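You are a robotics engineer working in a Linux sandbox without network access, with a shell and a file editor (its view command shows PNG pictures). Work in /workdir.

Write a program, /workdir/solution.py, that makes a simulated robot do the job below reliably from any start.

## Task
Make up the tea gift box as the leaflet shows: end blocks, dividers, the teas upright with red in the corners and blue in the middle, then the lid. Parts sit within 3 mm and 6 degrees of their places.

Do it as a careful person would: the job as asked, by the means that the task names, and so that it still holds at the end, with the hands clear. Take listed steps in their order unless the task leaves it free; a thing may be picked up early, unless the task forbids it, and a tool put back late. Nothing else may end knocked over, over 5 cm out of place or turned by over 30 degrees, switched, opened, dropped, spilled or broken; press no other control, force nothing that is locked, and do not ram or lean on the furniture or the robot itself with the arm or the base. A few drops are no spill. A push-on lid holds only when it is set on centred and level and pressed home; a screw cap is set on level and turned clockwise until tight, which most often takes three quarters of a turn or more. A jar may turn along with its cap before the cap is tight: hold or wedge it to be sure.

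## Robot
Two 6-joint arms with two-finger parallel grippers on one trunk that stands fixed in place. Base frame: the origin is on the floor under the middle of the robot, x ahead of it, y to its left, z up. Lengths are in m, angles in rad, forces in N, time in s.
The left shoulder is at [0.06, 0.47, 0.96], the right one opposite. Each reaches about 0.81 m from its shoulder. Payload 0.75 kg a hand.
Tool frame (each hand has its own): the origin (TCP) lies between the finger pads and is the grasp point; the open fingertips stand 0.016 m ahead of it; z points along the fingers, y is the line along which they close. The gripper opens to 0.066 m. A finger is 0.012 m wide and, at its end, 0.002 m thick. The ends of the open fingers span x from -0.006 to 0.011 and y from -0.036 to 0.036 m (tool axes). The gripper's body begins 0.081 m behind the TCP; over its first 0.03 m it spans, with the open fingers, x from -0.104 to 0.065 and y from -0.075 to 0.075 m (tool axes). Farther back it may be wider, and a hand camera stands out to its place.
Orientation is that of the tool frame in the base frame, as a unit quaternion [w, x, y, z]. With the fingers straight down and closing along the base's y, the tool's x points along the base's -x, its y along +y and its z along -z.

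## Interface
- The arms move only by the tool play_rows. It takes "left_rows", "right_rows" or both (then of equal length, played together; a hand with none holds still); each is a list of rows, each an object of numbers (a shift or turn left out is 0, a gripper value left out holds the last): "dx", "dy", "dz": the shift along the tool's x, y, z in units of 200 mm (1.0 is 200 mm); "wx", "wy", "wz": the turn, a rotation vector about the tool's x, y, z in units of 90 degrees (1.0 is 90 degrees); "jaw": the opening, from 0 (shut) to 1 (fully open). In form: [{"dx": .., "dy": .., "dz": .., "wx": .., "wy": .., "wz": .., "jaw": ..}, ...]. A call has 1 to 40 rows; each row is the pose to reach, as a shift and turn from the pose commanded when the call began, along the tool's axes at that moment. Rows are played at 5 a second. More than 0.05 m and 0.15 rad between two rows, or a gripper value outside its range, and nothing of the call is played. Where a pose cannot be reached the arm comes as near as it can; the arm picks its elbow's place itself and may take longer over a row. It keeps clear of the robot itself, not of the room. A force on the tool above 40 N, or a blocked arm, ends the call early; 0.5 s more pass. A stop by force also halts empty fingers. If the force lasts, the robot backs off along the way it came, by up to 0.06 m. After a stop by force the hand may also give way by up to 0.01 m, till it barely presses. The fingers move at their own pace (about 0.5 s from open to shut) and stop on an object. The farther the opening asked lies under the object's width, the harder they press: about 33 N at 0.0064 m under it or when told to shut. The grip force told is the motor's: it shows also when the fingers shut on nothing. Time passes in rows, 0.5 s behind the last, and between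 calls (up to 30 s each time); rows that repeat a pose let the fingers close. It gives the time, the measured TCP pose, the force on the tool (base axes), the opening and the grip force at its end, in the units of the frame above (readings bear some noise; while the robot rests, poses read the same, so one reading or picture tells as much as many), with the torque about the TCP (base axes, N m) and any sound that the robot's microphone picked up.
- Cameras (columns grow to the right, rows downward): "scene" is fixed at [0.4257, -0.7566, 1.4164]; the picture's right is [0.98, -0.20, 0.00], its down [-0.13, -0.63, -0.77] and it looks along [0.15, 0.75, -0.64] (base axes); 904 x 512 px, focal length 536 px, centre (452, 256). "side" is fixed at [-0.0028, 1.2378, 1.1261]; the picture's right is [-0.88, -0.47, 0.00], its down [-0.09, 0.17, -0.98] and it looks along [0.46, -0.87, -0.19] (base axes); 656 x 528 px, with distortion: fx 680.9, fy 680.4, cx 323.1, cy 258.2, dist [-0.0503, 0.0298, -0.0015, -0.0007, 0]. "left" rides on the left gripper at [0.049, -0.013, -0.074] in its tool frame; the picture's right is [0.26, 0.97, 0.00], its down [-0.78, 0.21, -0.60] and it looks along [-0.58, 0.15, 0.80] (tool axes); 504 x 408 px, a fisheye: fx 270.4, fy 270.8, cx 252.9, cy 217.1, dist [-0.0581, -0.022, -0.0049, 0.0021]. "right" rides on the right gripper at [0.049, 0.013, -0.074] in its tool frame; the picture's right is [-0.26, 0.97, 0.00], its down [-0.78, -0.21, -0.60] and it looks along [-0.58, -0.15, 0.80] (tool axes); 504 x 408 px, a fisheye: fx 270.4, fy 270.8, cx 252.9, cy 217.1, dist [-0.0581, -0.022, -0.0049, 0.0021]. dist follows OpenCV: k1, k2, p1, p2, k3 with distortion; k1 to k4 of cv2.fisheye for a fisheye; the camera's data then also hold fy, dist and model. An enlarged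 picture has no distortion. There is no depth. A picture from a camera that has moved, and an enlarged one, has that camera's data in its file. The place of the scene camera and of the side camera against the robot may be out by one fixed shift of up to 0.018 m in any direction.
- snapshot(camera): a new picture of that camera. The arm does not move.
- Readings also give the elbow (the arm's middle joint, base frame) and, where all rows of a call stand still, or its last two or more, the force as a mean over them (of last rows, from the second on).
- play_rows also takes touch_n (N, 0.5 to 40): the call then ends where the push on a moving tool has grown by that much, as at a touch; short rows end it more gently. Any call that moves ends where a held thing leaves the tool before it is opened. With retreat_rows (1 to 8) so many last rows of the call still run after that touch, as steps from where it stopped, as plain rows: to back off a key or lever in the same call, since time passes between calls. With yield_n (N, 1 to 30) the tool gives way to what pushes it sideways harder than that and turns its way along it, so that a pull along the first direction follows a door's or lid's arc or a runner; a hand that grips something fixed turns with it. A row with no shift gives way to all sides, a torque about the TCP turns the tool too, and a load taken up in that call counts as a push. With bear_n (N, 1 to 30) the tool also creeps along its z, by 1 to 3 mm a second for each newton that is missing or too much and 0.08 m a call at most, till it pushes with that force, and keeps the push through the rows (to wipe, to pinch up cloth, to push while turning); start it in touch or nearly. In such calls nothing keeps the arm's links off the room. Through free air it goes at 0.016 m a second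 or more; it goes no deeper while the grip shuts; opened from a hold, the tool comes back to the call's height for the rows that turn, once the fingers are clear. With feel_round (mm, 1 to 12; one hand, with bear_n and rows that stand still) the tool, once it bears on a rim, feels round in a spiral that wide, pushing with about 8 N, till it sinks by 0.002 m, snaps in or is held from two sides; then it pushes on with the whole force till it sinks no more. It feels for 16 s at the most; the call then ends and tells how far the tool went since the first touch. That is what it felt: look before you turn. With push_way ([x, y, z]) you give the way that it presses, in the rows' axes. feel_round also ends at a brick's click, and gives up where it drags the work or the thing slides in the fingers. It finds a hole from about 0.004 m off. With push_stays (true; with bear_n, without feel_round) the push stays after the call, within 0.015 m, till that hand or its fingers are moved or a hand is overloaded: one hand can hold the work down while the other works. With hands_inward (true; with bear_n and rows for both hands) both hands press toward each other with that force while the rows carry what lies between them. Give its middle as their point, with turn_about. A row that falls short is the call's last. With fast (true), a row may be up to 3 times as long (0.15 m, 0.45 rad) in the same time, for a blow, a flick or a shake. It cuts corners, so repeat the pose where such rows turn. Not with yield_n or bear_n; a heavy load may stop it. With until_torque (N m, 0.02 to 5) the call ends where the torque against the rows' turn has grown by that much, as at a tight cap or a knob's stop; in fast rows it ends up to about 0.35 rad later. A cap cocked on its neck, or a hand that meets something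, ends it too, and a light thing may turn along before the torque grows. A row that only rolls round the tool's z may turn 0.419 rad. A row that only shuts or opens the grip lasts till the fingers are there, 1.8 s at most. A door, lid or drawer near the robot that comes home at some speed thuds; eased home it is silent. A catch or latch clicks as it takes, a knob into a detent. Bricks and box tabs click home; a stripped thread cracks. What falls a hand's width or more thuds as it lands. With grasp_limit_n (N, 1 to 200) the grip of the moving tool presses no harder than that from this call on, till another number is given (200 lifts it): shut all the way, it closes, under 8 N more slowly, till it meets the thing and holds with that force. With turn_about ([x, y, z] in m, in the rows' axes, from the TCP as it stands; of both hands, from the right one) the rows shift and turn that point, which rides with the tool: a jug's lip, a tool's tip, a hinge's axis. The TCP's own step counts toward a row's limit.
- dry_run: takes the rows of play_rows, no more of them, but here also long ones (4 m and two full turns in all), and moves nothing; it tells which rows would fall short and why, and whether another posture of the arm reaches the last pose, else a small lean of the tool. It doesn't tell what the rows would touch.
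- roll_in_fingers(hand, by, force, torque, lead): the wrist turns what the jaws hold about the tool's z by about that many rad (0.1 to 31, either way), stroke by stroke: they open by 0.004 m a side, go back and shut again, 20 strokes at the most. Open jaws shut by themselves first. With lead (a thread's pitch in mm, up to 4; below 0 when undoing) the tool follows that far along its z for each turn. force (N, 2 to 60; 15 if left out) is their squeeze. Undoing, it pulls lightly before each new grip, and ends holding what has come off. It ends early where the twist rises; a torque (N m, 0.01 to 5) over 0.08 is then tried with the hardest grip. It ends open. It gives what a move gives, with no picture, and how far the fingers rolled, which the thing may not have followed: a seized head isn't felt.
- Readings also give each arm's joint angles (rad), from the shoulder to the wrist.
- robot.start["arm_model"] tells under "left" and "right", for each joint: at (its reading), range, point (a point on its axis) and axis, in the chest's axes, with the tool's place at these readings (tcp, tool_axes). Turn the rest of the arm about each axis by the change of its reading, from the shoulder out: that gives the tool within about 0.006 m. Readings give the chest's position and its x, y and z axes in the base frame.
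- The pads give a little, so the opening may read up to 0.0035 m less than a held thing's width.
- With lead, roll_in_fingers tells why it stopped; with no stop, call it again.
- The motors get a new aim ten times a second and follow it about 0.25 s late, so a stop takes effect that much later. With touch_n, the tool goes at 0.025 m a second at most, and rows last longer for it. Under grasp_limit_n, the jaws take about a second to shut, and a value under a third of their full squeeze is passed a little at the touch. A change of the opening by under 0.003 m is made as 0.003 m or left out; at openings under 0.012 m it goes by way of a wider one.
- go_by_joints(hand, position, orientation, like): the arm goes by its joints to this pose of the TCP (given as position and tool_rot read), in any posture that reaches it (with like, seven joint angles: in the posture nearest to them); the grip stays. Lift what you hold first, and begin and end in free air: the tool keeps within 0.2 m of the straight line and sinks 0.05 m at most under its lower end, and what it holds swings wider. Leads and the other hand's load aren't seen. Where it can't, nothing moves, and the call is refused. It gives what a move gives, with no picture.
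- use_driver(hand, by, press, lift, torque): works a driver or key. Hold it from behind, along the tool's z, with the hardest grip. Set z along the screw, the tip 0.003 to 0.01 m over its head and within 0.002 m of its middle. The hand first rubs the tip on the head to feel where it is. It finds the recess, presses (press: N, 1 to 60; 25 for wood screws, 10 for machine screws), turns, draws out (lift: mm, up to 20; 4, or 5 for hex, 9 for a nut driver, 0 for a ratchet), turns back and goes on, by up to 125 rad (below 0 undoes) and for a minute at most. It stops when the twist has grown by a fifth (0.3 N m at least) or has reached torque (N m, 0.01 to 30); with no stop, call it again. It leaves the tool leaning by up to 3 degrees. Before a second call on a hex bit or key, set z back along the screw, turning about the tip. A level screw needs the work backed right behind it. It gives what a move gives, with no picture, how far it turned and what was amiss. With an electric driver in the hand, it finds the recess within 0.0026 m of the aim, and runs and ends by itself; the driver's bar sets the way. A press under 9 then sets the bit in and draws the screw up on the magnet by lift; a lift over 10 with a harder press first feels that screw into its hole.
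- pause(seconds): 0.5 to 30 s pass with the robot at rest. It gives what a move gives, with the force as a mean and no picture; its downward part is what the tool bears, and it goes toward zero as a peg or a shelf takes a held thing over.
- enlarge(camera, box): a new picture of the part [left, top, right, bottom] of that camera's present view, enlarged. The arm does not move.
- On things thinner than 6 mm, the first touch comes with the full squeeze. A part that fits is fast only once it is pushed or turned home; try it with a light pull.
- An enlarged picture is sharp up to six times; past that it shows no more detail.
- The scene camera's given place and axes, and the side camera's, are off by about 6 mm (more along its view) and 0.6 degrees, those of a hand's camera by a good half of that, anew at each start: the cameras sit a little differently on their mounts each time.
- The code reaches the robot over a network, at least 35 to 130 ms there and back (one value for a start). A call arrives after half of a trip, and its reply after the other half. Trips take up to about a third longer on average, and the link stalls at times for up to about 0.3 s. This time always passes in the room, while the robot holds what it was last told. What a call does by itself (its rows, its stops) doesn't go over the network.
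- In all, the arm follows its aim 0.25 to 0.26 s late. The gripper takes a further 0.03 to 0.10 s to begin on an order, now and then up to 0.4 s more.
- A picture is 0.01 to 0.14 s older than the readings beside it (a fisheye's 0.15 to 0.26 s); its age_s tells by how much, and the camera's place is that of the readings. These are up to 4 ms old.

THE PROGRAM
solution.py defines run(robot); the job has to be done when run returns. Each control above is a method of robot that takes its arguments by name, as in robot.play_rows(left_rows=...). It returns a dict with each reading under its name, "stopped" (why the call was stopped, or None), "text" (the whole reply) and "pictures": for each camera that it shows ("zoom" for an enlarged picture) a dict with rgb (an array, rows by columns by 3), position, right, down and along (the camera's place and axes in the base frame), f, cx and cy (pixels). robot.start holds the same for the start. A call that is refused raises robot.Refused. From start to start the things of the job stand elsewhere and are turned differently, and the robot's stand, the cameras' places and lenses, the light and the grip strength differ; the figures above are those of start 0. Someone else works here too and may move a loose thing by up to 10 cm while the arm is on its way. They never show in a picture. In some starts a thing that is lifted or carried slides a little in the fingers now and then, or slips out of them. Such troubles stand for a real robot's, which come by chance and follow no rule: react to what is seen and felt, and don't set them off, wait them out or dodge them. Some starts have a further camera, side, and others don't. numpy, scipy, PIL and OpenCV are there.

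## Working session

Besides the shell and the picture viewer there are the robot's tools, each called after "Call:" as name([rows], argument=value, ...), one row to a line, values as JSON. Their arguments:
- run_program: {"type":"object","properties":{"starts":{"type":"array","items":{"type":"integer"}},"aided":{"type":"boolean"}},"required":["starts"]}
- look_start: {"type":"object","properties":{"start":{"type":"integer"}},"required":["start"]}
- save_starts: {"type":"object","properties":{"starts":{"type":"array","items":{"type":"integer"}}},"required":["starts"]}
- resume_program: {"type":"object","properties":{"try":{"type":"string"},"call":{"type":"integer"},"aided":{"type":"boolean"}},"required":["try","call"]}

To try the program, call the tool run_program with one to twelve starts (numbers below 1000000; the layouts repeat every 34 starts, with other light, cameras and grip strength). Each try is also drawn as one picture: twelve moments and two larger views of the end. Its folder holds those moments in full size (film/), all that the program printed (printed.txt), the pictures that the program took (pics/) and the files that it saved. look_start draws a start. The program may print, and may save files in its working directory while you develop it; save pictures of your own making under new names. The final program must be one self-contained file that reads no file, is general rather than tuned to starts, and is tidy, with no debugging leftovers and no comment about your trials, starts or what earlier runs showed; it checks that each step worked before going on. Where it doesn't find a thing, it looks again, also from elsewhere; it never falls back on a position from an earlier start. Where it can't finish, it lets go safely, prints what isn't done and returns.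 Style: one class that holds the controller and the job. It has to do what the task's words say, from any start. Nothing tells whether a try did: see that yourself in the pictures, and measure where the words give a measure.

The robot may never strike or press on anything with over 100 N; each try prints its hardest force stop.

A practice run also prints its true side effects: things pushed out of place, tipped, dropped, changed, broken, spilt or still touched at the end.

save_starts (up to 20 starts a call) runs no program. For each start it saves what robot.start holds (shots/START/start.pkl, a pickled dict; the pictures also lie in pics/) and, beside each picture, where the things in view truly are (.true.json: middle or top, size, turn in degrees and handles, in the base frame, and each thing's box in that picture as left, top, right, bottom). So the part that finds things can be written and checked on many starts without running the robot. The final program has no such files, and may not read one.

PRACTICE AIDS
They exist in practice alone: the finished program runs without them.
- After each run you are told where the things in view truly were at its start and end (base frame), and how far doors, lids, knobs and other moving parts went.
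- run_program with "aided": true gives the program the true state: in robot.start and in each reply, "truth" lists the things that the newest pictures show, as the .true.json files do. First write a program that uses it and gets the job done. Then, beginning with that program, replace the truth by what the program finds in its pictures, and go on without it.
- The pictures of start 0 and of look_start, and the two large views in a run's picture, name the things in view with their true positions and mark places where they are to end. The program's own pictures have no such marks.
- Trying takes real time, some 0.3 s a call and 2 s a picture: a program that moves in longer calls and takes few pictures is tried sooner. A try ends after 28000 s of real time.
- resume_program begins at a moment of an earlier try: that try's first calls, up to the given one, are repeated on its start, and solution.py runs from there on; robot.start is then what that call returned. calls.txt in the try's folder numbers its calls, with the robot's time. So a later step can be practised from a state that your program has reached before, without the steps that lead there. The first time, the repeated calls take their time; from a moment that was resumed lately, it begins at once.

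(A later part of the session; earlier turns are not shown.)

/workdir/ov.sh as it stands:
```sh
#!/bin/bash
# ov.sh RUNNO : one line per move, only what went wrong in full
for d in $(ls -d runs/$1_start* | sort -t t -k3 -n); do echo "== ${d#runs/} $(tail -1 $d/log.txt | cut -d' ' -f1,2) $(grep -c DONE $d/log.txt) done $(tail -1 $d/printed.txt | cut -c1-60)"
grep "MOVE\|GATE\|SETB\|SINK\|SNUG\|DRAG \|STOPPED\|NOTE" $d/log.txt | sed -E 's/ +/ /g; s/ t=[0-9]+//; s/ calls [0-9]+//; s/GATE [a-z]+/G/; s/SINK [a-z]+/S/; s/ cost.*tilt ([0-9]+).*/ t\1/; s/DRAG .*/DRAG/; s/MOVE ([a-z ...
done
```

Call:
run_program(starts=[109,110,111,112,113,114,115,116,117,118,119,120])

```text
start 109: the program ran to its end; ended at 1018 s after 984 calls; force stops 0; side effects: none; picture: runs/035_start109/film.png
truly, at the start (base frame, m): tea gift box middle [0.429, -0.055, 0.76], turned -98.0 degrees; grooved end block middle [0.574, -0.189, 0.768], turned -83.0 degrees; grooved end block middle [0.463, -0.274, 0.768], turned -103.0 degrees; long divider middle [0.306, 0.206, 0.768], turned -98.0 degrees; cross divider middle [0.337, 0.202, 0.768], turned -98.0 degrees; long divider middle [0.369, 0.197, 0.768], turned -98.0 degrees; cross divider middle [0.401, 0.193, 0.768], turned -98.0 degrees; little tea carton middle [0.323, -0.397, 0.766], turned 7.0 degrees; tea tube middle [0.47, -0.344, 0.766], turned -61.0 degrees; little tea carton middle [0.627, -0.385, 0.766], turned -24.0 degrees; tea tube middle [0.511, -0.495, 0.766], turned 42.0 degrees; little tea carton middle [0.633, -0.482, 0.766], turned 149.0 degrees; tea tube middle [0.609, -0.102, 0.766], turned 57.0 degrees; little tea carton middle [0.411, -0.465, 0.766], turned 8.0 degrees; tea tube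 middle [0.303, -0.485, 0.766], turned 121.0 degrees; little tea carton middle [0.319, -0.253, 0.766], turned -93.0 degrees
truly, at the end (base frame, m): tea gift box middle [0.389, -0.048, 0.76], turned 56.0 degrees; grooved end block middle [0.347, -0.111, 0.772], turned -123.0 degrees; grooved end block middle [0.433, 0.016, 0.772], turned 56.0 degrees; long divider middle [0.409, -0.06, 0.762], turned -124.0 degrees; cross divider middle [0.377, -0.067, 0.762], turned 145.0 degrees; long divider middle [0.37, -0.034, 0.762], turned -124.0 degrees; cross divider middle [0.403, -0.028, 0.762], turned -34.0 degrees; little tea carton middle [0.403, -0.113, 0.77], turned 56.0 degrees; tea tube middle [0.364, -0.088, 0.77], turned -26.0 degrees; little tea carton middle [0.456, -0.034, 0.77], turned 57.0 degrees; tea tube middle [0.43, -0.075, 0.77], turned 97.0 degrees; little tea carton middle [0.39, -0.048, 0.77], turned -124.0 degrees; tea tube middle [0.415, -0.009, 0.77], turned 77.0 degrees; little tea carton middle [0.375, 0.018, 0.77], turned 57.0 degrees; tea tube middle [0.35, -0.021, 0.77], turned -168.0 degrees; little tea carton middle [0.325, -0.061, 0.77], turned -36.0 degrees
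Setback: the red does not go in
The gift box is made up.

start 110: the program ran to its end; ended at 1041 s after 1008 calls; force stops 0; side effects: none; picture: runs/035_start110/film.png
truly, at the start (base frame, m): tea gift box middle [0.583, 0.002, 0.76], turned 105.0 degrees; grooved end block middle [0.407, -0.023, 0.768], turned -160.0 degrees; grooved end block middle [0.609, -0.168, 0.768], turned 94.0 degrees; long divider middle [0.325, 0.177, 0.768], turned -70.0 degrees; cross divider middle [0.355, 0.188, 0.768], turned -70.0 degrees; long divider middle [0.385, 0.199, 0.768], turned -70.0 degrees; cross divider middle [0.415, 0.21, 0.768], turned -70.0 degrees; little tea carton middle [0.558, -0.229, 0.766], turned 173.0 degrees; tea tube middle [0.329, 0.03, 0.766], turned 123.0 degrees; little tea carton middle [0.588, -0.476, 0.766], turned -68.0 degrees; tea tube middle [0.494, -0.494, 0.766], turned 155.0 degrees; little tea carton middle [0.426, -0.149, 0.766], turned 174.0 degrees; tea tube middle [0.352, -0.338, 0.766], turned 123.0 degrees; little tea carton middle [0.349, -0.186, 0.766], turned -161.0 degrees; tea tube middle [0.498, -0.298, 0.766], turned 112.0 degrees; little tea carton middle [0.312, -0.111, 0.766], turned -4.0 degrees
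truly, at the end (base frame, m): tea gift box middle [0.438, -0.042, 0.76], turned 36.0 degrees; grooved end block middle [0.376, -0.088, 0.772], turned -143.0 degrees; grooved end block middle [0.501, 0.003, 0.772], turned 36.0 degrees; long divider middle [0.452, -0.062, 0.762], turned 36.0 degrees; cross divider middle [0.457, -0.029, 0.762], turned -54.0 degrees; long divider middle [0.424, -0.024, 0.762], turned 36.0 degrees; cross divider middle [0.419, -0.057, 0.762], turned -53.0 degrees; little tea carton middle [0.504, -0.052, 0.77], turned -145.0 degrees; tea tube middle [0.411, -0.004, 0.77], turned 119.0 degrees; little tea carton middle [0.448, 0.022, 0.77], turned -54.0 degrees; tea tube middle [0.466, -0.08, 0.77], turned -175.0 degrees; little tea carton middle [0.439, -0.041, 0.77], turned -143.0 degrees; tea tube middle [0.477, -0.016, 0.77], turned 146.0 degrees; little tea carton middle [0.373, -0.033, 0.77], turned -144.0 degrees; tea tube middle [0.4, -0.071, 0.77], turned 112.0 degrees; little tea carton middle [0.428, -0.109, 0.77], turned -54.0 degrees
The gift box is made up.

start 111: the program ran to its end; ended at 983 s after 954 calls; force stops 0; side effects: none; picture: runs/035_start111/film.png
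truly, at the start (base frame, m): tea gift box middle [0.501, 0.015, 0.76], turned -167.0 degrees; grooved end block middle [0.411, 0.147, 0.768], turned -83.0 degrees; grooved end block middle [0.392, -0.201, 0.768], turned 104.0 degrees; long divider middle [0.333, 0.303, 0.768], turned -78.0 degrees; cross divider middle [0.364, 0.31, 0.768], turned -78.0 degrees; long divider middle [0.396, 0.317, 0.768], turned -78.0 degrees; cross divider middle [0.427, 0.323, 0.768], turned -78.0 degrees; little tea carton middle [0.327, -0.362, 0.766], turned -72.0 degrees; tea tube middle [0.31, 0.0, 0.766], turned 108.0 degrees; little tea carton middle [0.482, -0.343, 0.766], turned -101.0 degrees; tea tube middle [0.629, -0.335, 0.766], turned -149.0 degrees; little tea carton middle [0.631, -0.257, 0.766], turned -46.0 degrees; tea tube middle [0.37, -0.454, 0.766], turned 78.0 degrees; little tea carton middle [0.535, -0.141, 0.766], turned -74.0 degrees; tea tube middle [0.508, -0.244, 0.766], turned -139.0 degrees; little tea carton middle [0.42, -0.383, 0.766], turned -3.0 degrees
truly, at the end (base frame, m): tea gift box middle [0.43, -0.05, 0.76], turned -134.0 degrees; grooved end block middle [0.484, 0.005, 0.772], turned 46.0 degrees; grooved end block middle [0.376, -0.105, 0.772], turned -134.0 degrees; long divider middle [0.413, -0.033, 0.762], turned -134.0 degrees; cross divider middle [0.446, -0.033, 0.762], turned -44.0 degrees; long divider middle [0.447, -0.066, 0.762], turned -135.0 degrees; cross divider middle [0.414, -0.067, 0.762], turned -44.0 degrees; little tea carton middle [0.431, -0.115, 0.77], turned -43.0 degrees; tea tube middle [0.464, -0.082, 0.77], turned 92.0 degrees; little tea carton middle [0.428, 0.016, 0.77], turned -44.0 degrees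; tea tube middle [0.462, -0.015, 0.77], turned -119.0 degrees; little tea carton middle [0.431, -0.049, 0.77], turned -44.0 degrees; tea tube middle [0.394, -0.017, 0.77], turned 123.0 degrees; little tea carton middle [0.497, -0.05, 0.77], turned -44.0 degrees; tea tube middle [0.396, -0.083, 0.77], turned -116.0 degrees; little tea carton middle [0.363, -0.05, 0.77], turned 46.0 degrees
Setback: the long does not go in
The gift box is made up.

start 112: the program ran to its end; ended at 1054 s after 966 calls; force stops 0; side effects: none; picture: runs/035_start112/film.png
truly, at the start (base frame, m): tea gift box middle [0.587, 0.028, 0.76], turned 83.0 degrees; grooved end block middle [0.459, 0.008, 0.768], turned 179.0 degrees; grooved end block middle [0.548, -0.254, 0.768], turned 25.0 degrees; long divider middle [0.383, 0.307, 0.768], turned -65.0 degrees; cross divider middle [0.412, 0.32, 0.768], turned -65.0 degrees; long divider middle [0.441, 0.334, 0.768], turned -65.0 degrees; cross divider middle [0.47, 0.347, 0.768], turned -65.0 degrees; little tea carton middle [0.373, -0.461, 0.766], turned 153.0 degrees; tea tube middle [0.387, 0.114, 0.766], turned 69.0 degrees; little tea carton middle [0.39, 0.014, 0.766], turned 71.0 degrees; tea tube middle [0.466, -0.158, 0.766], turned 128.0 degrees; little tea carton middle [0.483, -0.489, 0.766], turned -67.0 degrees; tea tube middle [0.347, -0.097, 0.766], turned -8.0 degrees; little tea carton middle [0.688, -0.401, 0.766], turned 88.0 degrees; tea tube middle [0.568, -0.404, 0.766], turned 20.0 degrees; little tea carton middle [0.388, -0.216, 0.766], turned -1.0 degrees
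truly, at the end (base frame, m): tea gift box middle [0.457, -0.011, 0.76], turned 36.0 degrees; grooved end block middle [0.519, 0.035, 0.772], turned 36.0 degrees; grooved end block middle [0.394, -0.056, 0.772], turned -144.0 degrees; long divider middle [0.47, -0.03, 0.762], turned 36.0 degrees; cross divider middle [0.437, -0.025, 0.762], turned -53.0 degrees; long divider middle [0.442, 0.008, 0.762], turned -144.0 degrees; cross divider middle [0.475, 0.003, 0.762], turned -52.0 degrees; little tea carton middle [0.392, -0.001, 0.77], turned -144.0 degrees; tea tube middle [0.428, 0.027, 0.77], turned 67.0 degrees; little tea carton middle [0.522, -0.02, 0.77], turned 126.0 degrees; tea tube middle [0.495, 0.015, 0.77], turned 119.0 degrees; little tea carton middle [0.458, -0.011, 0.77], turned -53.0 degrees; tea tube middle [0.419, -0.039, 0.77], turned -40.0 degrees; little tea carton middle [0.466, 0.055, 0.77], turned 126.0 degrees; tea tube middle [0.485, -0.049, 0.77], turned 50.0 degrees; little tea carton middle [0.447, -0.079, 0.77], turned -53.0 degrees
Setback: the red is not seen where it should be
The gift box is made up.

start 113: the program ran to its end; ended at 985 s after 944 calls; force stops 0; side effects: none; picture: runs/035_start113/film.png
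truly, at the start (base frame, m): tea gift box middle [0.436, 0.106, 0.76], turned -178.0 degrees; grooved end block middle [0.533, -0.207, 0.768], turned 142.0 degrees; grooved end block middle [0.616, -0.156, 0.768], turned -5.0 degrees; long divider middle [0.311, 0.32, 0.768], turned -76.0 degrees; cross divider middle [0.342, 0.328, 0.768], turned -76.0 degrees; long divider middle [0.373, 0.336, 0.768], turned -76.0 degrees; cross divider middle [0.404, 0.343, 0.768], turned -76.0 degrees; little tea carton middle [0.452, -0.383, 0.766], turned -104.0 degrees; tea tube middle [0.47, -0.302, 0.766], turned 89.0 degrees; little tea carton middle [0.341, -0.007, 0.766], turned -3.0 degrees; tea tube middle [0.494, -0.452, 0.766], turned -53.0 degrees; little tea carton middle [0.348, -0.301, 0.766], turned 45.0 degrees; tea tube middle [0.373, -0.187, 0.766], turned 128.0 degrees; little tea carton middle [0.47, -0.04, 0.766], turned -147.0 degrees; tea tube middle [0.638, 0.07, 0.766], turned -80.0 degrees; little tea carton middle [0.283, -0.191, 0.766], turned 43.0 degrees
truly, at the end (base frame, m): tea gift box middle [0.349, -0.001, 0.76], turned -101.0 degrees; grooved end block middle [0.336, -0.077, 0.772], turned -101.0 degrees; grooved end block middle [0.364, 0.074, 0.772], turned 80.0 degrees; long divider middle [0.326, 0.003, 0.762], turned 79.0 degrees; cross divider middle [0.345, -0.024, 0.762], turned -10.0 degrees; long divider middle [0.373, -0.006, 0.762], turned 79.0 degrees; cross divider middle [0.354, 0.021, 0.762], turned -11.0 degrees; little tea carton middle [0.386, -0.057, 0.77], turned -11.0 degrees; tea tube middle [0.304, 0.008, 0.77], turned 154.0 degrees; little tea carton middle [0.312, 0.053, 0.77], turned -10.0 degrees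; tea tube middle [0.396, -0.01, 0.77], turned 11.0 degrees; little tea carton middle [0.35, -0.001, 0.77], turned 79.0 degrees; tea tube middle [0.342, -0.047, 0.77], turned -176.0 degrees; little tea carton middle [0.404, 0.038, 0.77], turned -100.0 degrees; tea tube middle [0.358, 0.045, 0.77], turned -136.0 degrees; little tea carton middle [0.295, -0.039, 0.77], turned 79.0 degrees
The gift box is made up.

start 114: the program ran to its end; ended at 1054 s after 963 calls; force stops 0; side effects: none; picture: runs/035_start114/film.png
truly, at the start (base frame, m): tea gift box middle [0.597, -0.019, 0.76], turned 18.0 degrees; grooved end block middle [0.434, 0.036, 0.768], turned -160.0 degrees; grooved end block middle [0.645, -0.183, 0.768], turned -55.0 degrees; long divider middle [0.348, 0.306, 0.768], turned -91.0 degrees; cross divider middle [0.38, 0.306, 0.768], turned -91.0 degrees; long divider middle [0.412, 0.306, 0.768], turned -91.0 degrees; cross divider middle [0.444, 0.305, 0.768], turned -91.0 degrees; little tea carton middle [0.568, -0.491, 0.766], turned 174.0 degrees; tea tube middle [0.361, 0.068, 0.766], turned -25.0 degrees; little tea carton middle [0.41, -0.076, 0.766], turned 72.0 degrees; tea tube middle [0.458, -0.225, 0.766], turned -97.0 degrees; little tea carton middle [0.383, -0.493, 0.766], turned -8.0 degrees; tea tube middle [0.667, -0.308, 0.766], turned -58.0 degrees; little tea carton middle [0.537, -0.245, 0.766], turned -113.0 degrees; tea tube middle [0.381, -0.277, 0.766], turned 13.0 degrees; little tea carton middle [0.479, -0.366, 0.766], turned 13.0 degrees
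truly, at the end (base frame, m): tea gift box middle [0.468, -0.044, 0.76], turned -15.0 degrees; grooved end block middle [0.393, -0.024, 0.772], turned 165.0 degrees; grooved end block middle [0.543, -0.065, 0.772], turned -15.0 degrees; long divider middle [0.463, -0.067, 0.762], turned -16.0 degrees; cross divider middle [0.491, -0.051, 0.762], turned -106.0 degrees; long divider middle [0.475, -0.022, 0.762], turned -15.0 degrees; cross divider middle [0.446, -0.038, 0.762], turned -105.0 degrees; little tea carton middle [0.412, -0.076, 0.77], turned 163.0 degrees; tea tube middle [0.423, -0.032, 0.77], turned -74.0 degrees; little tea carton middle [0.527, -0.012, 0.77], turned 164.0 degrees; tea tube middle [0.456, -0.089, 0.77], turned -98.0 degrees; little tea carton middle [0.469, -0.043, 0.77], turned -15.0 degrees; tea tube middle [0.48, 0.0, 0.77], turned -20.0 degrees; little tea carton middle [0.436, 0.014, 0.77], turned -105.0 degrees; tea tube middle [0.513, -0.056, 0.77], turned -3.0 degrees; little tea carton middle [0.501, -0.102, 0.77], turned -15.0 degrees
The gift box is made up.

start 115: the program ran to its end; ended at 1144 s after 996 calls; force stops 0; side effects: none; picture: runs/035_start115/film.png
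truly, at the start (base frame, m): tea gift box middle [0.45, 0.135, 0.76], turned 166.0 degrees; grooved end block middle [0.521, -0.015, 0.768], turned -117.0 degrees; grooved end block middle [0.518, -0.326, 0.768], turned 25.0 degrees; long divider middle [0.326, 0.43, 0.768], turned -82.0 degrees; cross divider middle [0.357, 0.434, 0.768], turned -82.0 degrees; long divider middle [0.389, 0.439, 0.768], turned -82.0 degrees; cross divider middle [0.421, 0.443, 0.768], turned -82.0 degrees; little tea carton middle [0.421, -0.333, 0.766], turned -179.0 degrees; tea tube middle [0.397, -0.09, 0.766], turned -116.0 degrees; little tea carton middle [0.645, -0.232, 0.766], turned 131.0 degrees; tea tube middle [0.486, -0.163, 0.766], turned -25.0 degrees; little tea carton middle [0.659, -0.352, 0.766], turned -132.0 degrees; tea tube middle [0.428, -0.233, 0.766], turned 24.0 degrees; little tea carton middle [0.597, -0.143, 0.766], turned -12.0 degrees; tea tube middle [0.353, 0.003, 0.766], turned -89.0 degrees; little tea carton middle [0.311, -0.222, 0.766], turned -46.0 degrees
truly, at the end (base frame, m): tea gift box middle [0.39, -0.052, 0.76], turned -63.0 degrees; grooved end block middle [0.424, -0.121, 0.772], turned -63.0 degrees; grooved end block middle [0.355, 0.016, 0.772], turned 117.0 degrees; long divider middle [0.369, -0.063, 0.762], turned -63.0 degrees; cross divider middle [0.379, -0.031, 0.762], turned 27.0 degrees; long divider middle [0.411, -0.042, 0.762], turned -63.0 degrees; cross divider middle [0.4, -0.073, 0.762], turned 28.0 degrees; little tea carton middle [0.327, -0.031, 0.77], turned -63.0 degrees; tea tube middle [0.411, -0.093, 0.77], turned -38.0 degrees; little tea carton middle [0.453, -0.071, 0.77], turned -152.0 degrees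; tea tube middle [0.369, -0.01, 0.77], turned 17.0 degrees; little tea carton middle [0.39, -0.051, 0.77], turned -63.0 degrees; tea tube middle [0.348, -0.072, 0.77], turned 35.0 degrees; little tea carton middle [0.41, 0.01, 0.77], turned 26.0 degrees; tea tube middle [0.432, -0.029, 0.77], turned -99.0 degrees; little tea carton middle [0.37, -0.115, 0.77], turned 27.0 degrees
The gift box is made up.

start 116: the program ran to its end; ended at 1066 s after 992 calls; force stops 0; side effects: none; picture: runs/035_start116/film.png
truly, at the start (base frame, m): tea gift box middle [0.555, 0.089, 0.76], turned -180.0 degrees; grooved end block middle [0.609, -0.116, 0.768], turned -68.0 degrees; grooved end block middle [0.487, -0.344, 0.768], turned 112.0 degrees; long divider middle [0.294, 0.33, 0.768], turned -83.0 degrees; cross divider middle [0.326, 0.334, 0.768], turned -83.0 degrees; long divider middle [0.358, 0.337, 0.768], turned -83.0 degrees; cross divider middle [0.39, 0.341, 0.768], turned -83.0 degrees; little tea carton middle [0.468, -0.426, 0.766], turned 119.0 degrees; tea tube middle [0.642, -0.426, 0.766], turned -135.0 degrees; little tea carton middle [0.537, -0.199, 0.766], turned 17.0 degrees; tea tube middle [0.312, -0.262, 0.766], turned 133.0 degrees; little tea carton middle [0.606, -0.283, 0.766], turned 83.0 degrees; tea tube middle [0.459, -0.167, 0.766], turned 24.0 degrees; little tea carton middle [0.345, 0.064, 0.766], turned -73.0 degrees; tea tube middle [0.421, -0.235, 0.766], turned 17.0 degrees; little tea carton middle [0.427, -0.028, 0.766], turned 167.0 degrees
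truly, at the end (base frame, m): tea gift box middle [0.372, -0.042, 0.76], turned 73.0 degrees; grooved end block middle [0.35, -0.116, 0.772], turned -107.0 degrees; grooved end block middle [0.395, 0.032, 0.772], turned 73.0 degrees; long divider middle [0.35, -0.035, 0.762], turned -107.0 degrees; cross divider middle [0.379, -0.019, 0.762], turned -17.0 degrees; long divider middle [0.395, -0.049, 0.762], turned -107.0 degrees; cross divider middle [0.366, -0.064, 0.762], turned -16.0 degrees; little tea carton middle [0.314, -0.074, 0.77], turned 163.0 degrees; tea tube middle [0.387, 0.002, 0.77], turned -83.0 degrees; little tea carton middle [0.431, -0.01, 0.77], turned 73.0 degrees; tea tube middle [0.328, -0.028, 0.77], turned 138.0 degrees; little tea carton middle [0.373, -0.04, 0.77], turned 163.0 degrees; tea tube middle [0.419, -0.056, 0.77], turned 76.0 degrees; little tea carton middle [0.341, 0.018, 0.77], turned -107.0 degrees; tea tube middle [0.359, -0.089, 0.77], turned 23.0 degrees; little tea carton middle [0.404, -0.101, 0.77], turned 163.0 degrees
Setback: the box is not seen where it should be
Setback: the box has moved
The gift box is made up.

start 117: the program ran to its end; ended at 1067 s after 963 calls; force stops 0; side effects: none; picture: runs/035_start117/film.png
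truly, at the start (base frame, m): tea gift box middle [0.552, -0.014, 0.76], turned -169.0 degrees; grooved end block middle [0.571, -0.16, 0.768], turned -93.0 degrees; grooved end block middle [0.559, -0.231, 0.768], turned -77.0 degrees; long divider middle [0.362, 0.284, 0.768], turned -86.0 degrees; cross divider middle [0.394, 0.286, 0.768], turned -86.0 degrees; long divider middle [0.425, 0.288, 0.768], turned -86.0 degrees; cross divider middle [0.457, 0.29, 0.768], turned -86.0 degrees; little tea carton middle [0.586, -0.393, 0.766], turned 149.0 degrees; tea tube middle [0.399, -0.011, 0.766], turned -112.0 degrees; little tea carton middle [0.458, -0.162, 0.766], turned -147.0 degrees; tea tube middle [0.463, -0.338, 0.766], turned -111.0 degrees; little tea carton middle [0.359, -0.414, 0.766], turned -77.0 degrees; tea tube middle [0.541, -0.323, 0.766], turned -20.0 degrees; little tea carton middle [0.526, -0.468, 0.766], turned -129.0 degrees; tea tube middle [0.364, -0.315, 0.766], turned 14.0 degrees; little tea carton middle [0.377, -0.128, 0.766], turned -3.0 degrees
truly, at the end (base frame, m): tea gift box middle [0.428, -0.002, 0.76], turned 77.0 degrees; grooved end block middle [0.411, -0.078, 0.772], turned -103.0 degrees; grooved end block middle [0.445, 0.072, 0.772], turned 78.0 degrees; long divider middle [0.451, -0.008, 0.762], turned -103.0 degrees; cross divider middle [0.433, 0.02, 0.762], turned 167.0 degrees; long divider middle [0.405, 0.002, 0.762], turned -103.0 degrees; cross divider middle [0.423, -0.026, 0.762], turned 167.0 degrees; little tea carton middle [0.463, -0.059, 0.77], turned -102.0 degrees; tea tube middle [0.418, -0.048, 0.77], turned -94.0 degrees; little tea carton middle [0.371, -0.039, 0.77], turned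 -104.0 degrees; tea tube middle [0.475, -0.013, 0.77], turned -64.0 degrees; little tea carton middle [0.428, -0.003, 0.77], turned -13.0 degrees; tea tube middle [0.382, 0.008, 0.77], turned 28.0 degrees; little tea carton middle [0.394, 0.053, 0.77], turned -13.0 degrees; tea tube middle [0.438, 0.043, 0.77], turned 142.0 degrees; little tea carton middle [0.485, 0.032, 0.77], turned -13.0 degrees
The gift box is made up.

start 118: the program ran to its end; ended at 992 s after 927 calls; force stops 0; side effects: none; picture: runs/035_start118/film.png
truly, at the start (base frame, m): tea gift box middle [0.414, 0.074, 0.76], turned 170.0 degrees; grooved end block middle [0.675, 0.074, 0.768], turned 21.0 degrees; grooved end block middle [0.532, -0.173, 0.768], turned -76.0 degrees; long divider middle [0.291, 0.289, 0.768], turned -93.0 degrees; cross divider middle [0.323, 0.287, 0.768], turned -93.0 degrees; long divider middle [0.355, 0.285, 0.768], turned -93.0 degrees; cross divider middle [0.387, 0.284, 0.768], turned -93.0 degrees; little tea carton middle [0.412, -0.367, 0.766], turned 13.0 degrees; tea tube middle [0.688, -0.345, 0.766], turned -107.0 degrees; little tea carton middle [0.565, 0.049, 0.766], turned 72.0 degrees; tea tube middle [0.309, -0.091, 0.766], turned -157.0 degrees; little tea carton middle [0.642, -0.15, 0.766], turned -165.0 degrees; tea tube middle [0.391, -0.253, 0.766], turned 66.0 degrees; little tea carton middle [0.592, -0.073, 0.766], turned -79.0 degrees; tea tube middle [0.378, -0.491, 0.766], turned -90.0 degrees; little tea carton middle [0.466, -0.093, 0.766], turned 6.0 degrees
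truly, at the end (base frame, m): tea gift box middle [0.374, 0.04, 0.76], turned 2.0 degrees; grooved end block middle [0.451, 0.043, 0.772], turned 2.0 degrees; grooved end block middle [0.297, 0.037, 0.772], turned -178.0 degrees; long divider middle [0.374, 0.063, 0.762], turned -178.0 degrees; cross divider middle [0.398, 0.041, 0.762], turned -87.0 degrees; long divider middle [0.376, 0.016, 0.762], turned -178.0 degrees; cross divider middle [0.351, 0.039, 0.762], turned -87.0 degrees; little tea carton middle [0.33, -0.008, 0.77], turned 3.0 degrees; tea tube middle [0.373, 0.088, 0.77], turned -46.0 degrees; little tea carton middle [0.42, 0.09, 0.77], turned 92.0 degrees; tea tube middle [0.376, -0.007, 0.77], turned -170.0 degrees; little tea carton middle [0.375, 0.041, 0.77], turned -177.0 degrees; tea tube middle [0.329, 0.039, 0.77], turned 54.0 degrees; little tea carton middle [0.326, 0.086, 0.77], turned 3.0 degrees; tea tube middle [0.42, 0.041, 0.77], turned -169.0 degrees; little tea carton middle [0.423, -0.005, 0.77], turned 3.0 degrees
Setback: the cross does not go in
The gift box is made up.

start 119: the program ran to its end; ended at 993 s after 943 calls; force stops 0; side effects: none; picture: runs/035_start119/film.png
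truly, at the start (base frame, m): tea gift box middle [0.412, -0.006, 0.76], turned 61.0 degrees; grooved end block middle [0.587, -0.17, 0.768], turned 77.0 degrees; grooved end block middle [0.59, -0.259, 0.768], turned 115.0 degrees; long divider middle [0.298, 0.221, 0.768], turned -85.0 degrees; cross divider middle [0.33, 0.224, 0.768], turned -85.0 degrees; long divider middle [0.362, 0.226, 0.768], turned -85.0 degrees; cross divider middle [0.394, 0.229, 0.768], turned -85.0 degrees; little tea carton middle [0.329, -0.297, 0.766], turned -66.0 degrees; tea tube middle [0.325, -0.224, 0.766], turned -50.0 degrees; little tea carton middle [0.353, -0.413, 0.766], turned 9.0 degrees; tea tube middle [0.574, -0.375, 0.766], turned 0.0 degrees; little tea carton middle [0.528, -0.441, 0.766], turned -152.0 degrees; tea tube middle [0.418, -0.274, 0.766], turned 12.0 degrees; little tea carton middle [0.451, -0.359, 0.766], turned 54.0 degrees; tea tube middle [0.43, -0.176, 0.766], turned 123.0 degrees; little tea carton middle [0.397, -0.492, 0.766], turned -77.0 degrees
truly, at the end (base frame, m): tea gift box middle [0.371, -0.062, 0.76], turned -170.0 degrees; grooved end block middle [0.294, -0.075, 0.772], turned -170.0 degrees; grooved end block middle [0.447, -0.049, 0.772], turned 10.0 degrees; long divider middle [0.366, -0.039, 0.762], turned 9.0 degrees; cross divider middle [0.394, -0.058, 0.762], turned 101.0 degrees; long divider middle [0.375, -0.085, 0.762], turned 10.0 degrees; cross divider middle [0.347, -0.066, 0.762], turned 101.0 degrees; little tea carton middle [0.315, -0.025, 0.77], turned -81.0 degrees; tea tube middle [0.418, -0.054, 0.77], turned -77.0 degrees; little tea carton middle [0.424, -0.1, 0.77], turned 10.0 degrees;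 tea tube middle [0.363, -0.015, 0.77], turned 62.0 degrees; little tea carton middle [0.369, -0.062, 0.77], turned -170.0 degrees; tea tube middle [0.324, -0.071, 0.77], turned 7.0 degrees; little tea carton middle [0.408, -0.008, 0.77], turned 102.0 degrees; tea tube middle [0.379, -0.11, 0.77], turned 138.0 degrees; little tea carton middle [0.332, -0.117, 0.77], turned -80.0 degrees
Setback: the blue does not go in
The gift box is made up.

start 120: the program ran to its end; ended at 938 s after 921 calls; force stops 0; side effects: none; picture: runs/035_start120/film.png
truly, at the start (base frame, m): tea gift box middle [0.577, 0.152, 0.76], turned -147.0 degrees; grooved end block middle [0.4, 0.154, 0.768], turned -173.0 degrees; grooved end block middle [0.353, -0.187, 0.768], turned 141.0 degrees; long divider middle [0.311, 0.38, 0.768], turned -80.0 degrees; cross divider middle [0.343, 0.385, 0.768], turned -80.0 degrees; long divider middle [0.374, 0.391, 0.768], turned -80.0 degrees; cross divider middle [0.406, 0.396, 0.768], turned -80.0 degrees; little tea carton middle [0.34, -0.06, 0.766], turned 23.0 degrees; tea tube middle [0.325, -0.295, 0.766], turned -104.0 degrees; little tea carton middle [0.49, -0.397, 0.766], turned -133.0 degrees; tea tube middle [0.469, -0.307, 0.766], turned -55.0 degrees; little tea carton middle [0.544, -0.085, 0.766], turned 158.0 degrees; tea tube middle [0.331, 0.062, 0.766], turned -106.0 degrees; little tea carton middle [0.467, -0.12, 0.766], turned 77.0 degrees; tea tube middle [0.63, -0.011, 0.766], turned -126.0 degrees; little tea carton middle [0.629, -0.082, 0.766], turned 85.0 degrees
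truly, at the end (base frame, m): tea gift box middle [0.403, 0.06, 0.76], turned -21.0 degrees; grooved end block middle [0.331, 0.087, 0.772], turned 159.0 degrees; grooved end block middle [0.474, 0.034, 0.772], turned -21.0 degrees; long divider middle [0.394, 0.038, 0.762], turned -20.0 degrees; cross divider middle [0.38, 0.068, 0.762], turned 70.0 degrees; long divider middle [0.41, 0.082, 0.762], turned -20.0 degrees; cross divider middle [0.424, 0.052, 0.762], turned 69.0 degrees; little tea carton middle [0.374, 0.121, 0.77], turned 69.0 degrees; tea tube middle [0.418, 0.103, 0.77], turned 18.0 degrees; little tea carton middle [0.343, 0.031, 0.77], turned -111.0 degrees; tea tube middle [0.447, 0.045, 0.77], turned 34.0 degrees; little tea carton middle [0.403, 0.06, 0.77], turned 159.0 degrees; tea tube middle [0.386, 0.016, 0.77], turned -112.0 degrees; little tea carton middle [0.43, 0.0, 0.77], turned 69.0 degrees; tea tube middle [0.359, 0.076, 0.77], turned -170.0 degrees; little tea carton middle [0.464, 0.089, 0.77], turned 159.0 degrees
The gift box is made up.
```

```bash
cd /workdir; ls runs/035_start109; cat > t_true.py <<'E'
import sys,math,numpy as np
# lines: start | box x y yaw | 15 pairs (mm) in the order printed: 2 blocks, long cross long cross, 9 teas
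def rot(a): return np.array([[math.cos(a),-math.sin(a)],[math.sin(a),math.cos(a)]])
kinds='B B L C L C r y r y b y r y r'.split()
nom={'B':[(77.3,0),(-77.3,0)],'L':[(0,23.5),(0,-23.5)],'C':[(23.5,0),(-23.5,0)],'b':[(0,0)],
     'r':[(i*47,j*47) for i in(1,-1) for j in(1,-1)],'y':[(47,0),(-47,0),(0,47),(0,-47)]}
for l in sys.stdin:
    v=[float(x) for x in l.split()]
    if not v: continue
    s,b,yaw,p=int(v[0]),np.array(v[1:3]),math.radians(v[3]),np.array(v[4:]).reshape(-1,2)
    q=(p-b)@rot(yaw); e=np.array([min((q[i]-n for n in np.array(nom[k])),key=np.linalg.norm) for i,k in enumerate(kinds)])
    d=np.linalg.norm(e,axis=1); i=d.argmax()
    print(s,f'max {d[i]:.1f} ({kinds[i]} {e[i].round(1)}) next {np.sort(d)[-2]:.1f} mean offset {e.mean(0).round(1)}')
E
python t_true.py <<'E'
109 389 -48 56 347 -111 433 16 409 -60 377 -67 370 -34 403 -28 403 -113 364 -88 456 -34 430 -75 390 -48 415 -9 375 18 350 -21 325 -61
110 438 -42 36 376 -88 501 3 452 -62 457 -29 424 -24 419 -57 504 -52 411 -4 448 22 466 -80 439 -41 477 -16 373 -33 400 -71 428 -109
111 430 -50 -134 484 5 376 -105 413 -33 446 -33 447 -66 414 -67 431 -115 464 -82 428 16 462 -15 431 -49 394 -17 497 -50 396 -83 363 -50
112 457 -11 36 519 35 394 -56 470 -30 437 -25 442 8 475 3 392 -1 428 27 522 -20 495 15 458 -11 419 -39 466 55 485 -49 447 -79
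113 349 -1 -101 336 -77 364 74 326 3 345 -24 373 -6 354 21 386 -57 304 8 312 53 396 -10 350 -1 342 -47 404 38 358 45 295 -39
114 468 -44 -15 393 -24 543 -65 463 -67 491 -51 475 -22 446 -38 412 -76 423 -32 527 -12 456 -89 469 -43 480 0 436 14 513 -56 501 -102
115 390 -52 -63 424 -121 355 16 369 -63 379 -31 411 -42 400 -73 327 -31 411 -93 453 -71 369 -10 390 -51 348 -72 410 10 432 -29 370 -115
116 372 -42 73 350 -116 395 32 350 -35 379 -19 395 -49 366 -64 314 -74 387 2 431 -10 328 -28 373 -40 419 -56 341 18 359 -89 404 -101
117 428 -2 77 411 -78 445 72 451 -8 433 20 405 2 423 -26 463 -59 418 -48 371 -39 475 -13 428 -3 382 8 394 53 438 43 485 32
118 374 40 2 451 43 297 37 374 63 398 41 376 16 351 39 330 -8 373 88 420 90 376 -7 375 41 329 39 326 86 420 41 423 -5
119 371 -62 -170 294 -75 447 -49 366 -39 394 -58 375 -85 347 -66 315 -25 418 -54 424 -100 363 -15 369 -62 324 -71 408 -8 379 -110 332 -117
120 403 60 -21 331 87 474 34 394 38 380 68 410 82 424 52 374 121 418 103 343 31 447 45 403 60 386 16 430 0 359 76 464 89
E
./ov.sh 035 | cut -c1-200; cat t_end.py | head -30
```

```text
calls.txt
film
film.png
log.pkl
log.txt
pics
printed.txt
solution.py
st
109 max 2.2 (r [ 2.1 -0.7]) next 2.2 mean offset [ 0.7 -0.5]
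110 max 1.9 (y [-0.2 -1.9]) next 1.7 mean offset [-0.2 -0.8]
111 max 2.2 (y [ 1.3 -1.8]) next 1.6 mean offset [-0.1 -0.5]
112 max 2.4 (r [-1.1 -2.1]) next 1.6 mean offset [-0.4  0.1]
113 max 2.0 (y [-0.5  1.9]) next 1.8 mean offset [0.1 0.7]
114 max 2.0 (r [1.2 1.6]) next 1.9 mean offset [ 0.6 -0.1]
115 max 1.7 (y [-1.4  0.9]) next 1.6 mean offset [-0.3  0. ]
116 max 2.2 (b [ 2.2 -0.4]) next 2.2 mean offset [ 0.3 -0.7]
117 max 1.9 (r [-1.9  0.2]) next 1.8 mean offset [-0.9 -0.3]
118 max 2.1 (y [2.  0.6]) next 1.5 mean offset [0.6 0.2]
119 max 2.0 (b [ 2.  -0.3]) next 1.9 mean offset [0.7 0.1]
120 max 2.1 (r [ 1.4 -1.6]) next 2.1 mean offset [-0.5 -0.1]
== 035_start109 #984 t=1018 16 done The gift box is made up.
 DRAG blo DRAG blo DRAG lon lon DRAG
  #306 M cro l5 t21 | G 40 ok | G 22 X | G 22 ok | S 5 ok
 cro yel yel yel yel blu red red red
  #817 M red r12 t0 | G 60 ok | G 40 X | G 40 X | G 40 X | G 40 X | G 40 X | G 40 X | !red does not go in | NOTE again 1 | G 60 ok | G 40 ok | S 17 ok
 lid
== 035_start110 #1008 t=1041 18 done The gift box is made up.
 stage-blo stage-blu DRAG blo blo DRAG
  #211 M lon l3 t28 | G 67 X | G 67 ok | G 54 ok | S 5 ok
 SNUG
  #289 M lon l2 t28 | G 67 ok | G 54 X | G 54 ok | S 5 ok
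 DRAG cro cro yel yel yel yel
  #690 M blu r10 t7 | G 60 ok | G 40 X | G 40 X | G 40 X | G 40 ok | S 17 ok
 red red red red lid
== 035_start111 #954 t=983 16 done The gift box is made up.
 DRAG blo blo DRAG lon
  #222 M lon l3 t7 | G 67 X | G 67 X | G 67 X | G 67 X | G 67 X | G 67 X | !long does not go in | NOTE again 1 | G 67 ok | G 54 ok | S 5 ok
 cro cro DRAG yel yel yel yel blu red red red red lid
== 035_start112 #966 t=1054 17 done The gift box is made up.
 DRAG
  #62 M blo r1 t35 | G 40 ok | NOTE survey right 1 ['block']
 blo DRAG lon lon DRAG cro cro stage-red DRAG yel yel yel yel blu
  #698 M red r14 t14 | G 60 ok | G 40 X | G 40 X | G 40 ok | S 21 ok
  #768 M red r13 t7 | !red is not seen | NOTE survey right 1 ['red']
 red red red lid
== 035_start113 #944 t=985 17 done The gift box is made up.
 DRAG blo DRAG blo lon
  #223 M lon l3 t0 | G 67 X | G 67 X | G 67 ok | G 54 ok | S 5 ok
 cro cro stage-red DRAG yel yel
  #538 M yel r9 t14 | G 60 ok | G 40 X | G 40 ok | S 5 ok
 yel blu
  #709 M red r13 t0 | G 60 ok | G 40 X | G 40 ok | S 17 ok
 red red red lid
== 035_start114 #963 t=1054 19 done The gift box is made up.
 stage-blo DRAG DRAG blo blo stage-yel DRAG lon lon cro cro stage-red DRAG yel yel yel yel blu red red red red lid
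== 035_start115 #996 t=1144 18 done The gift box is made up.
 DRAG blo DRAG blo DRAG lon
  #239 M lon l3 t0 | G 67 ok | G 54 X | G 54 X | G 54 ok | S 5 ok
 cro cro stage-yel stage-yel DRAG
  #465 M yel r8 t0 | G 60 ok | G 40 ok | S 5 ok | NOTE survey right 1 ['red'] | NOTE survey left 4 ['red']
 yel yel yel blu red red red
  #881 M red r12 t21 | G 60 ok | G 40 X | G 40 X | G 40 ok | S 25 ok
 lid
== 035_start116 #992 t=1066 19 done The gift box is made up.
  #44 DRAG | !box is not seen
  #52 DRAG | !box has moved
 DRAG blo stage-blo blo
  #186 M lon l2 t14 | G 67 X | G 67 ok | G 54 ok | S 5 ok
  #248 M lon l3 t14 | G 67 X | G 67 ok | G 54 ok | S 5 ok
 DRAG cro cro stage-red stage-red DRAG yel yel yel yel blu red red red red lid
== 035_start117 #963 t=1067 18 done The gift box is made up.
 stage-red stage-yel DRAG blo blo DRAG
  #209 M lon l2 t7 | G 67 X | G 67 X | G 67 ok | G 54 ok | S 5 ok
 SNUG
  #298 M lon l3 t14 | G 67 X | G 67 ok | G 54 ok | S 5 ok
 cro cro DRAG yel yel yel yel blu red red red red lid
== 035_start118 #927 t=992 17 done The gift box is made up.
 DRAG blo stage-blo blo
  #172 M lon l3 t7 | G 67 X | G 67 ok | G 54 X | G 54 ok | S 5 ok
 lon
  #300 M cro l5 t0 | G 40 ok | G 22 ok | S 5 X | !cross does not go in | NOTE again 1 | G 40 ok | G 22 ok | S 5 ok
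 cro DRAG yel yel yel yel blu red red red red lid
== 035_start119 #943 t=993 16 done The gift box is made up.
 DRAG blo blo lon
  #203 M lon l3 t14 | G 67 X | G 67 X | G 67 X | G 67 ok | G 54 ok | S 5 ok
 DRAG cro cro DRAG yel yel yel yel
  #625 M blu r10 t7 | G 60 ok | G 40 ok | S 17 X | !blue does not go in | NOTE again 1 | G 60 ok | G 40 X | G 40 ok | S 17 ok
 red red red red lid
== 035_start120 #921 t=938 18 done The gift box is made up.
 DRAG blo stage-blo blo lon SNUG lon cro cro stage-yel DRAG yel yel yel yel blu red red red
  #813 M red r14 t42 | G 60 X | G 60 ok | G 40 ok | S 25 ok
 lid
"""t_end.py RUN...: estimated errors of all parts (box frame) just before the lid, and true ones at the end"""
from dev import *
import re
rows=[]
for pat in sys.argv[1:]:
  for d in sorted(glob.glob(f'runs/{pat}_start*'),key=lambda s:int(s.split('start')[1])):
    last=None
    for f in sorted(glob.glob(d+'/st/step*.pkl'))[::-1]:
        job,_=load(f)
        if sum(map(bool,job.filled))==15: last=job
        elif last: break
    if last is None: continue
    e=np.array([(t.pose[:2,3]-PLACES[i][1][:2,3])/MM for i,t in enumerate(last.filled[:15])])
    rows.append(e); n=np.linalg.norm(e,axis=1)
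    s=f"{d[5:]} grid x {e[4:6,0].mean():+.1f} y {e[2:4,1].mean():+.1f} | max blo {n[:2].max():.1f} div {n[2:6].max():.1f} yel {n[6:10].max():.1f} blu {n[10]:.1f} red {n[11:].max():.1f}"
    T=[l for l in open(d+'/log.txt') if ' TRUE ' in l]
    if T:
        for l in (T[-2],T[-1]):
            P=[np.array(m.split(),float) for m in re.findall(r'\[([^\]]*)\]',l)]
            err=[min(np.linalg.norm(p[:2]-q[:2,3]/MM) for _,q in PLACES[:15]) for p in P]
            s+=f' | true max {max(err):.1f}'
    print(s)
E=np.array(rows); print('mean',np.round(E.mean(0).T,1)); print('sd',np.round(E.std(0).T,1))
```

```bash
cd /workdir && ls && cat build.py && wc -l src/* solution.py && cat cfg.json && ls runs | tail -15
```

```text
build.py
cfg.json
core.py
dev.py
ed.py
lg.sh
mont.py
old
ov.sh
pics
plot.py
runs
shots
solution.py
src
start0
t_a.py
t_b.py
t_bias.py
t_bias2.py
t_big.py
t_blk.py
t_c.py
t_cam.py
t_cam2.py
t_cov.py
t_dq.py
t_e.py
t_end.py
t_fing.py
t_fing2.py
t_fing3.py
t_fit.py
t_fr.py
t_g.py
t_h.py
t_h2.py
t_info.py
t_k.py
t_l.py
t_l2.py
t_lay.py
t_lay2.py
t_lidleaf.py
t_lie.py
t_mont.py
t_ov.py
t_plan.py
t_plan2.py
t_raw.py
t_reach.py
t_rect.py
t_right.py
t_s.py
t_scan.py
t_scan2.py
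t_settle.py
t_sh.py
t_tea.py
t_true.py
t_x.py
tail.py
tail_dev.py
tail_exp.py
tail_survey.py
tail_trim.py
v
import glob,sys
src=''.join(open(f).read() for f in sorted(glob.glob('/workdir/src/*.py')))
open('/workdir/core.py','w').write(src)
tail=''.join(open(f'/workdir/{f}').read() for f in sys.argv[1:])
open('/workdir/solution.py','w').write(src+tail.replace('@CFG@',open('/workdir/cfg.json').read().strip()))
    97 src/10_geom.py
    51 src/15_arm.py
   163 src/20_shapes.py
   295 src/30_vision.py
   167 src/35_grasps.py
   141 src/40_model.py
   292 src/45_look.py
   151 src/50_move.py
   181 src/55_plan.py
   363 src/60_handle.py
   120 src/70_job.py
     4 src/80_run.py
  2251 solution.py
  4276 total
{}
033_start99
034_start101
034_start108
035_start109
035_start110
035_start111
035_start112
035_start113
035_start114
035_start115
035_start116
035_start117
035_start118
035_start119
035_start120
```

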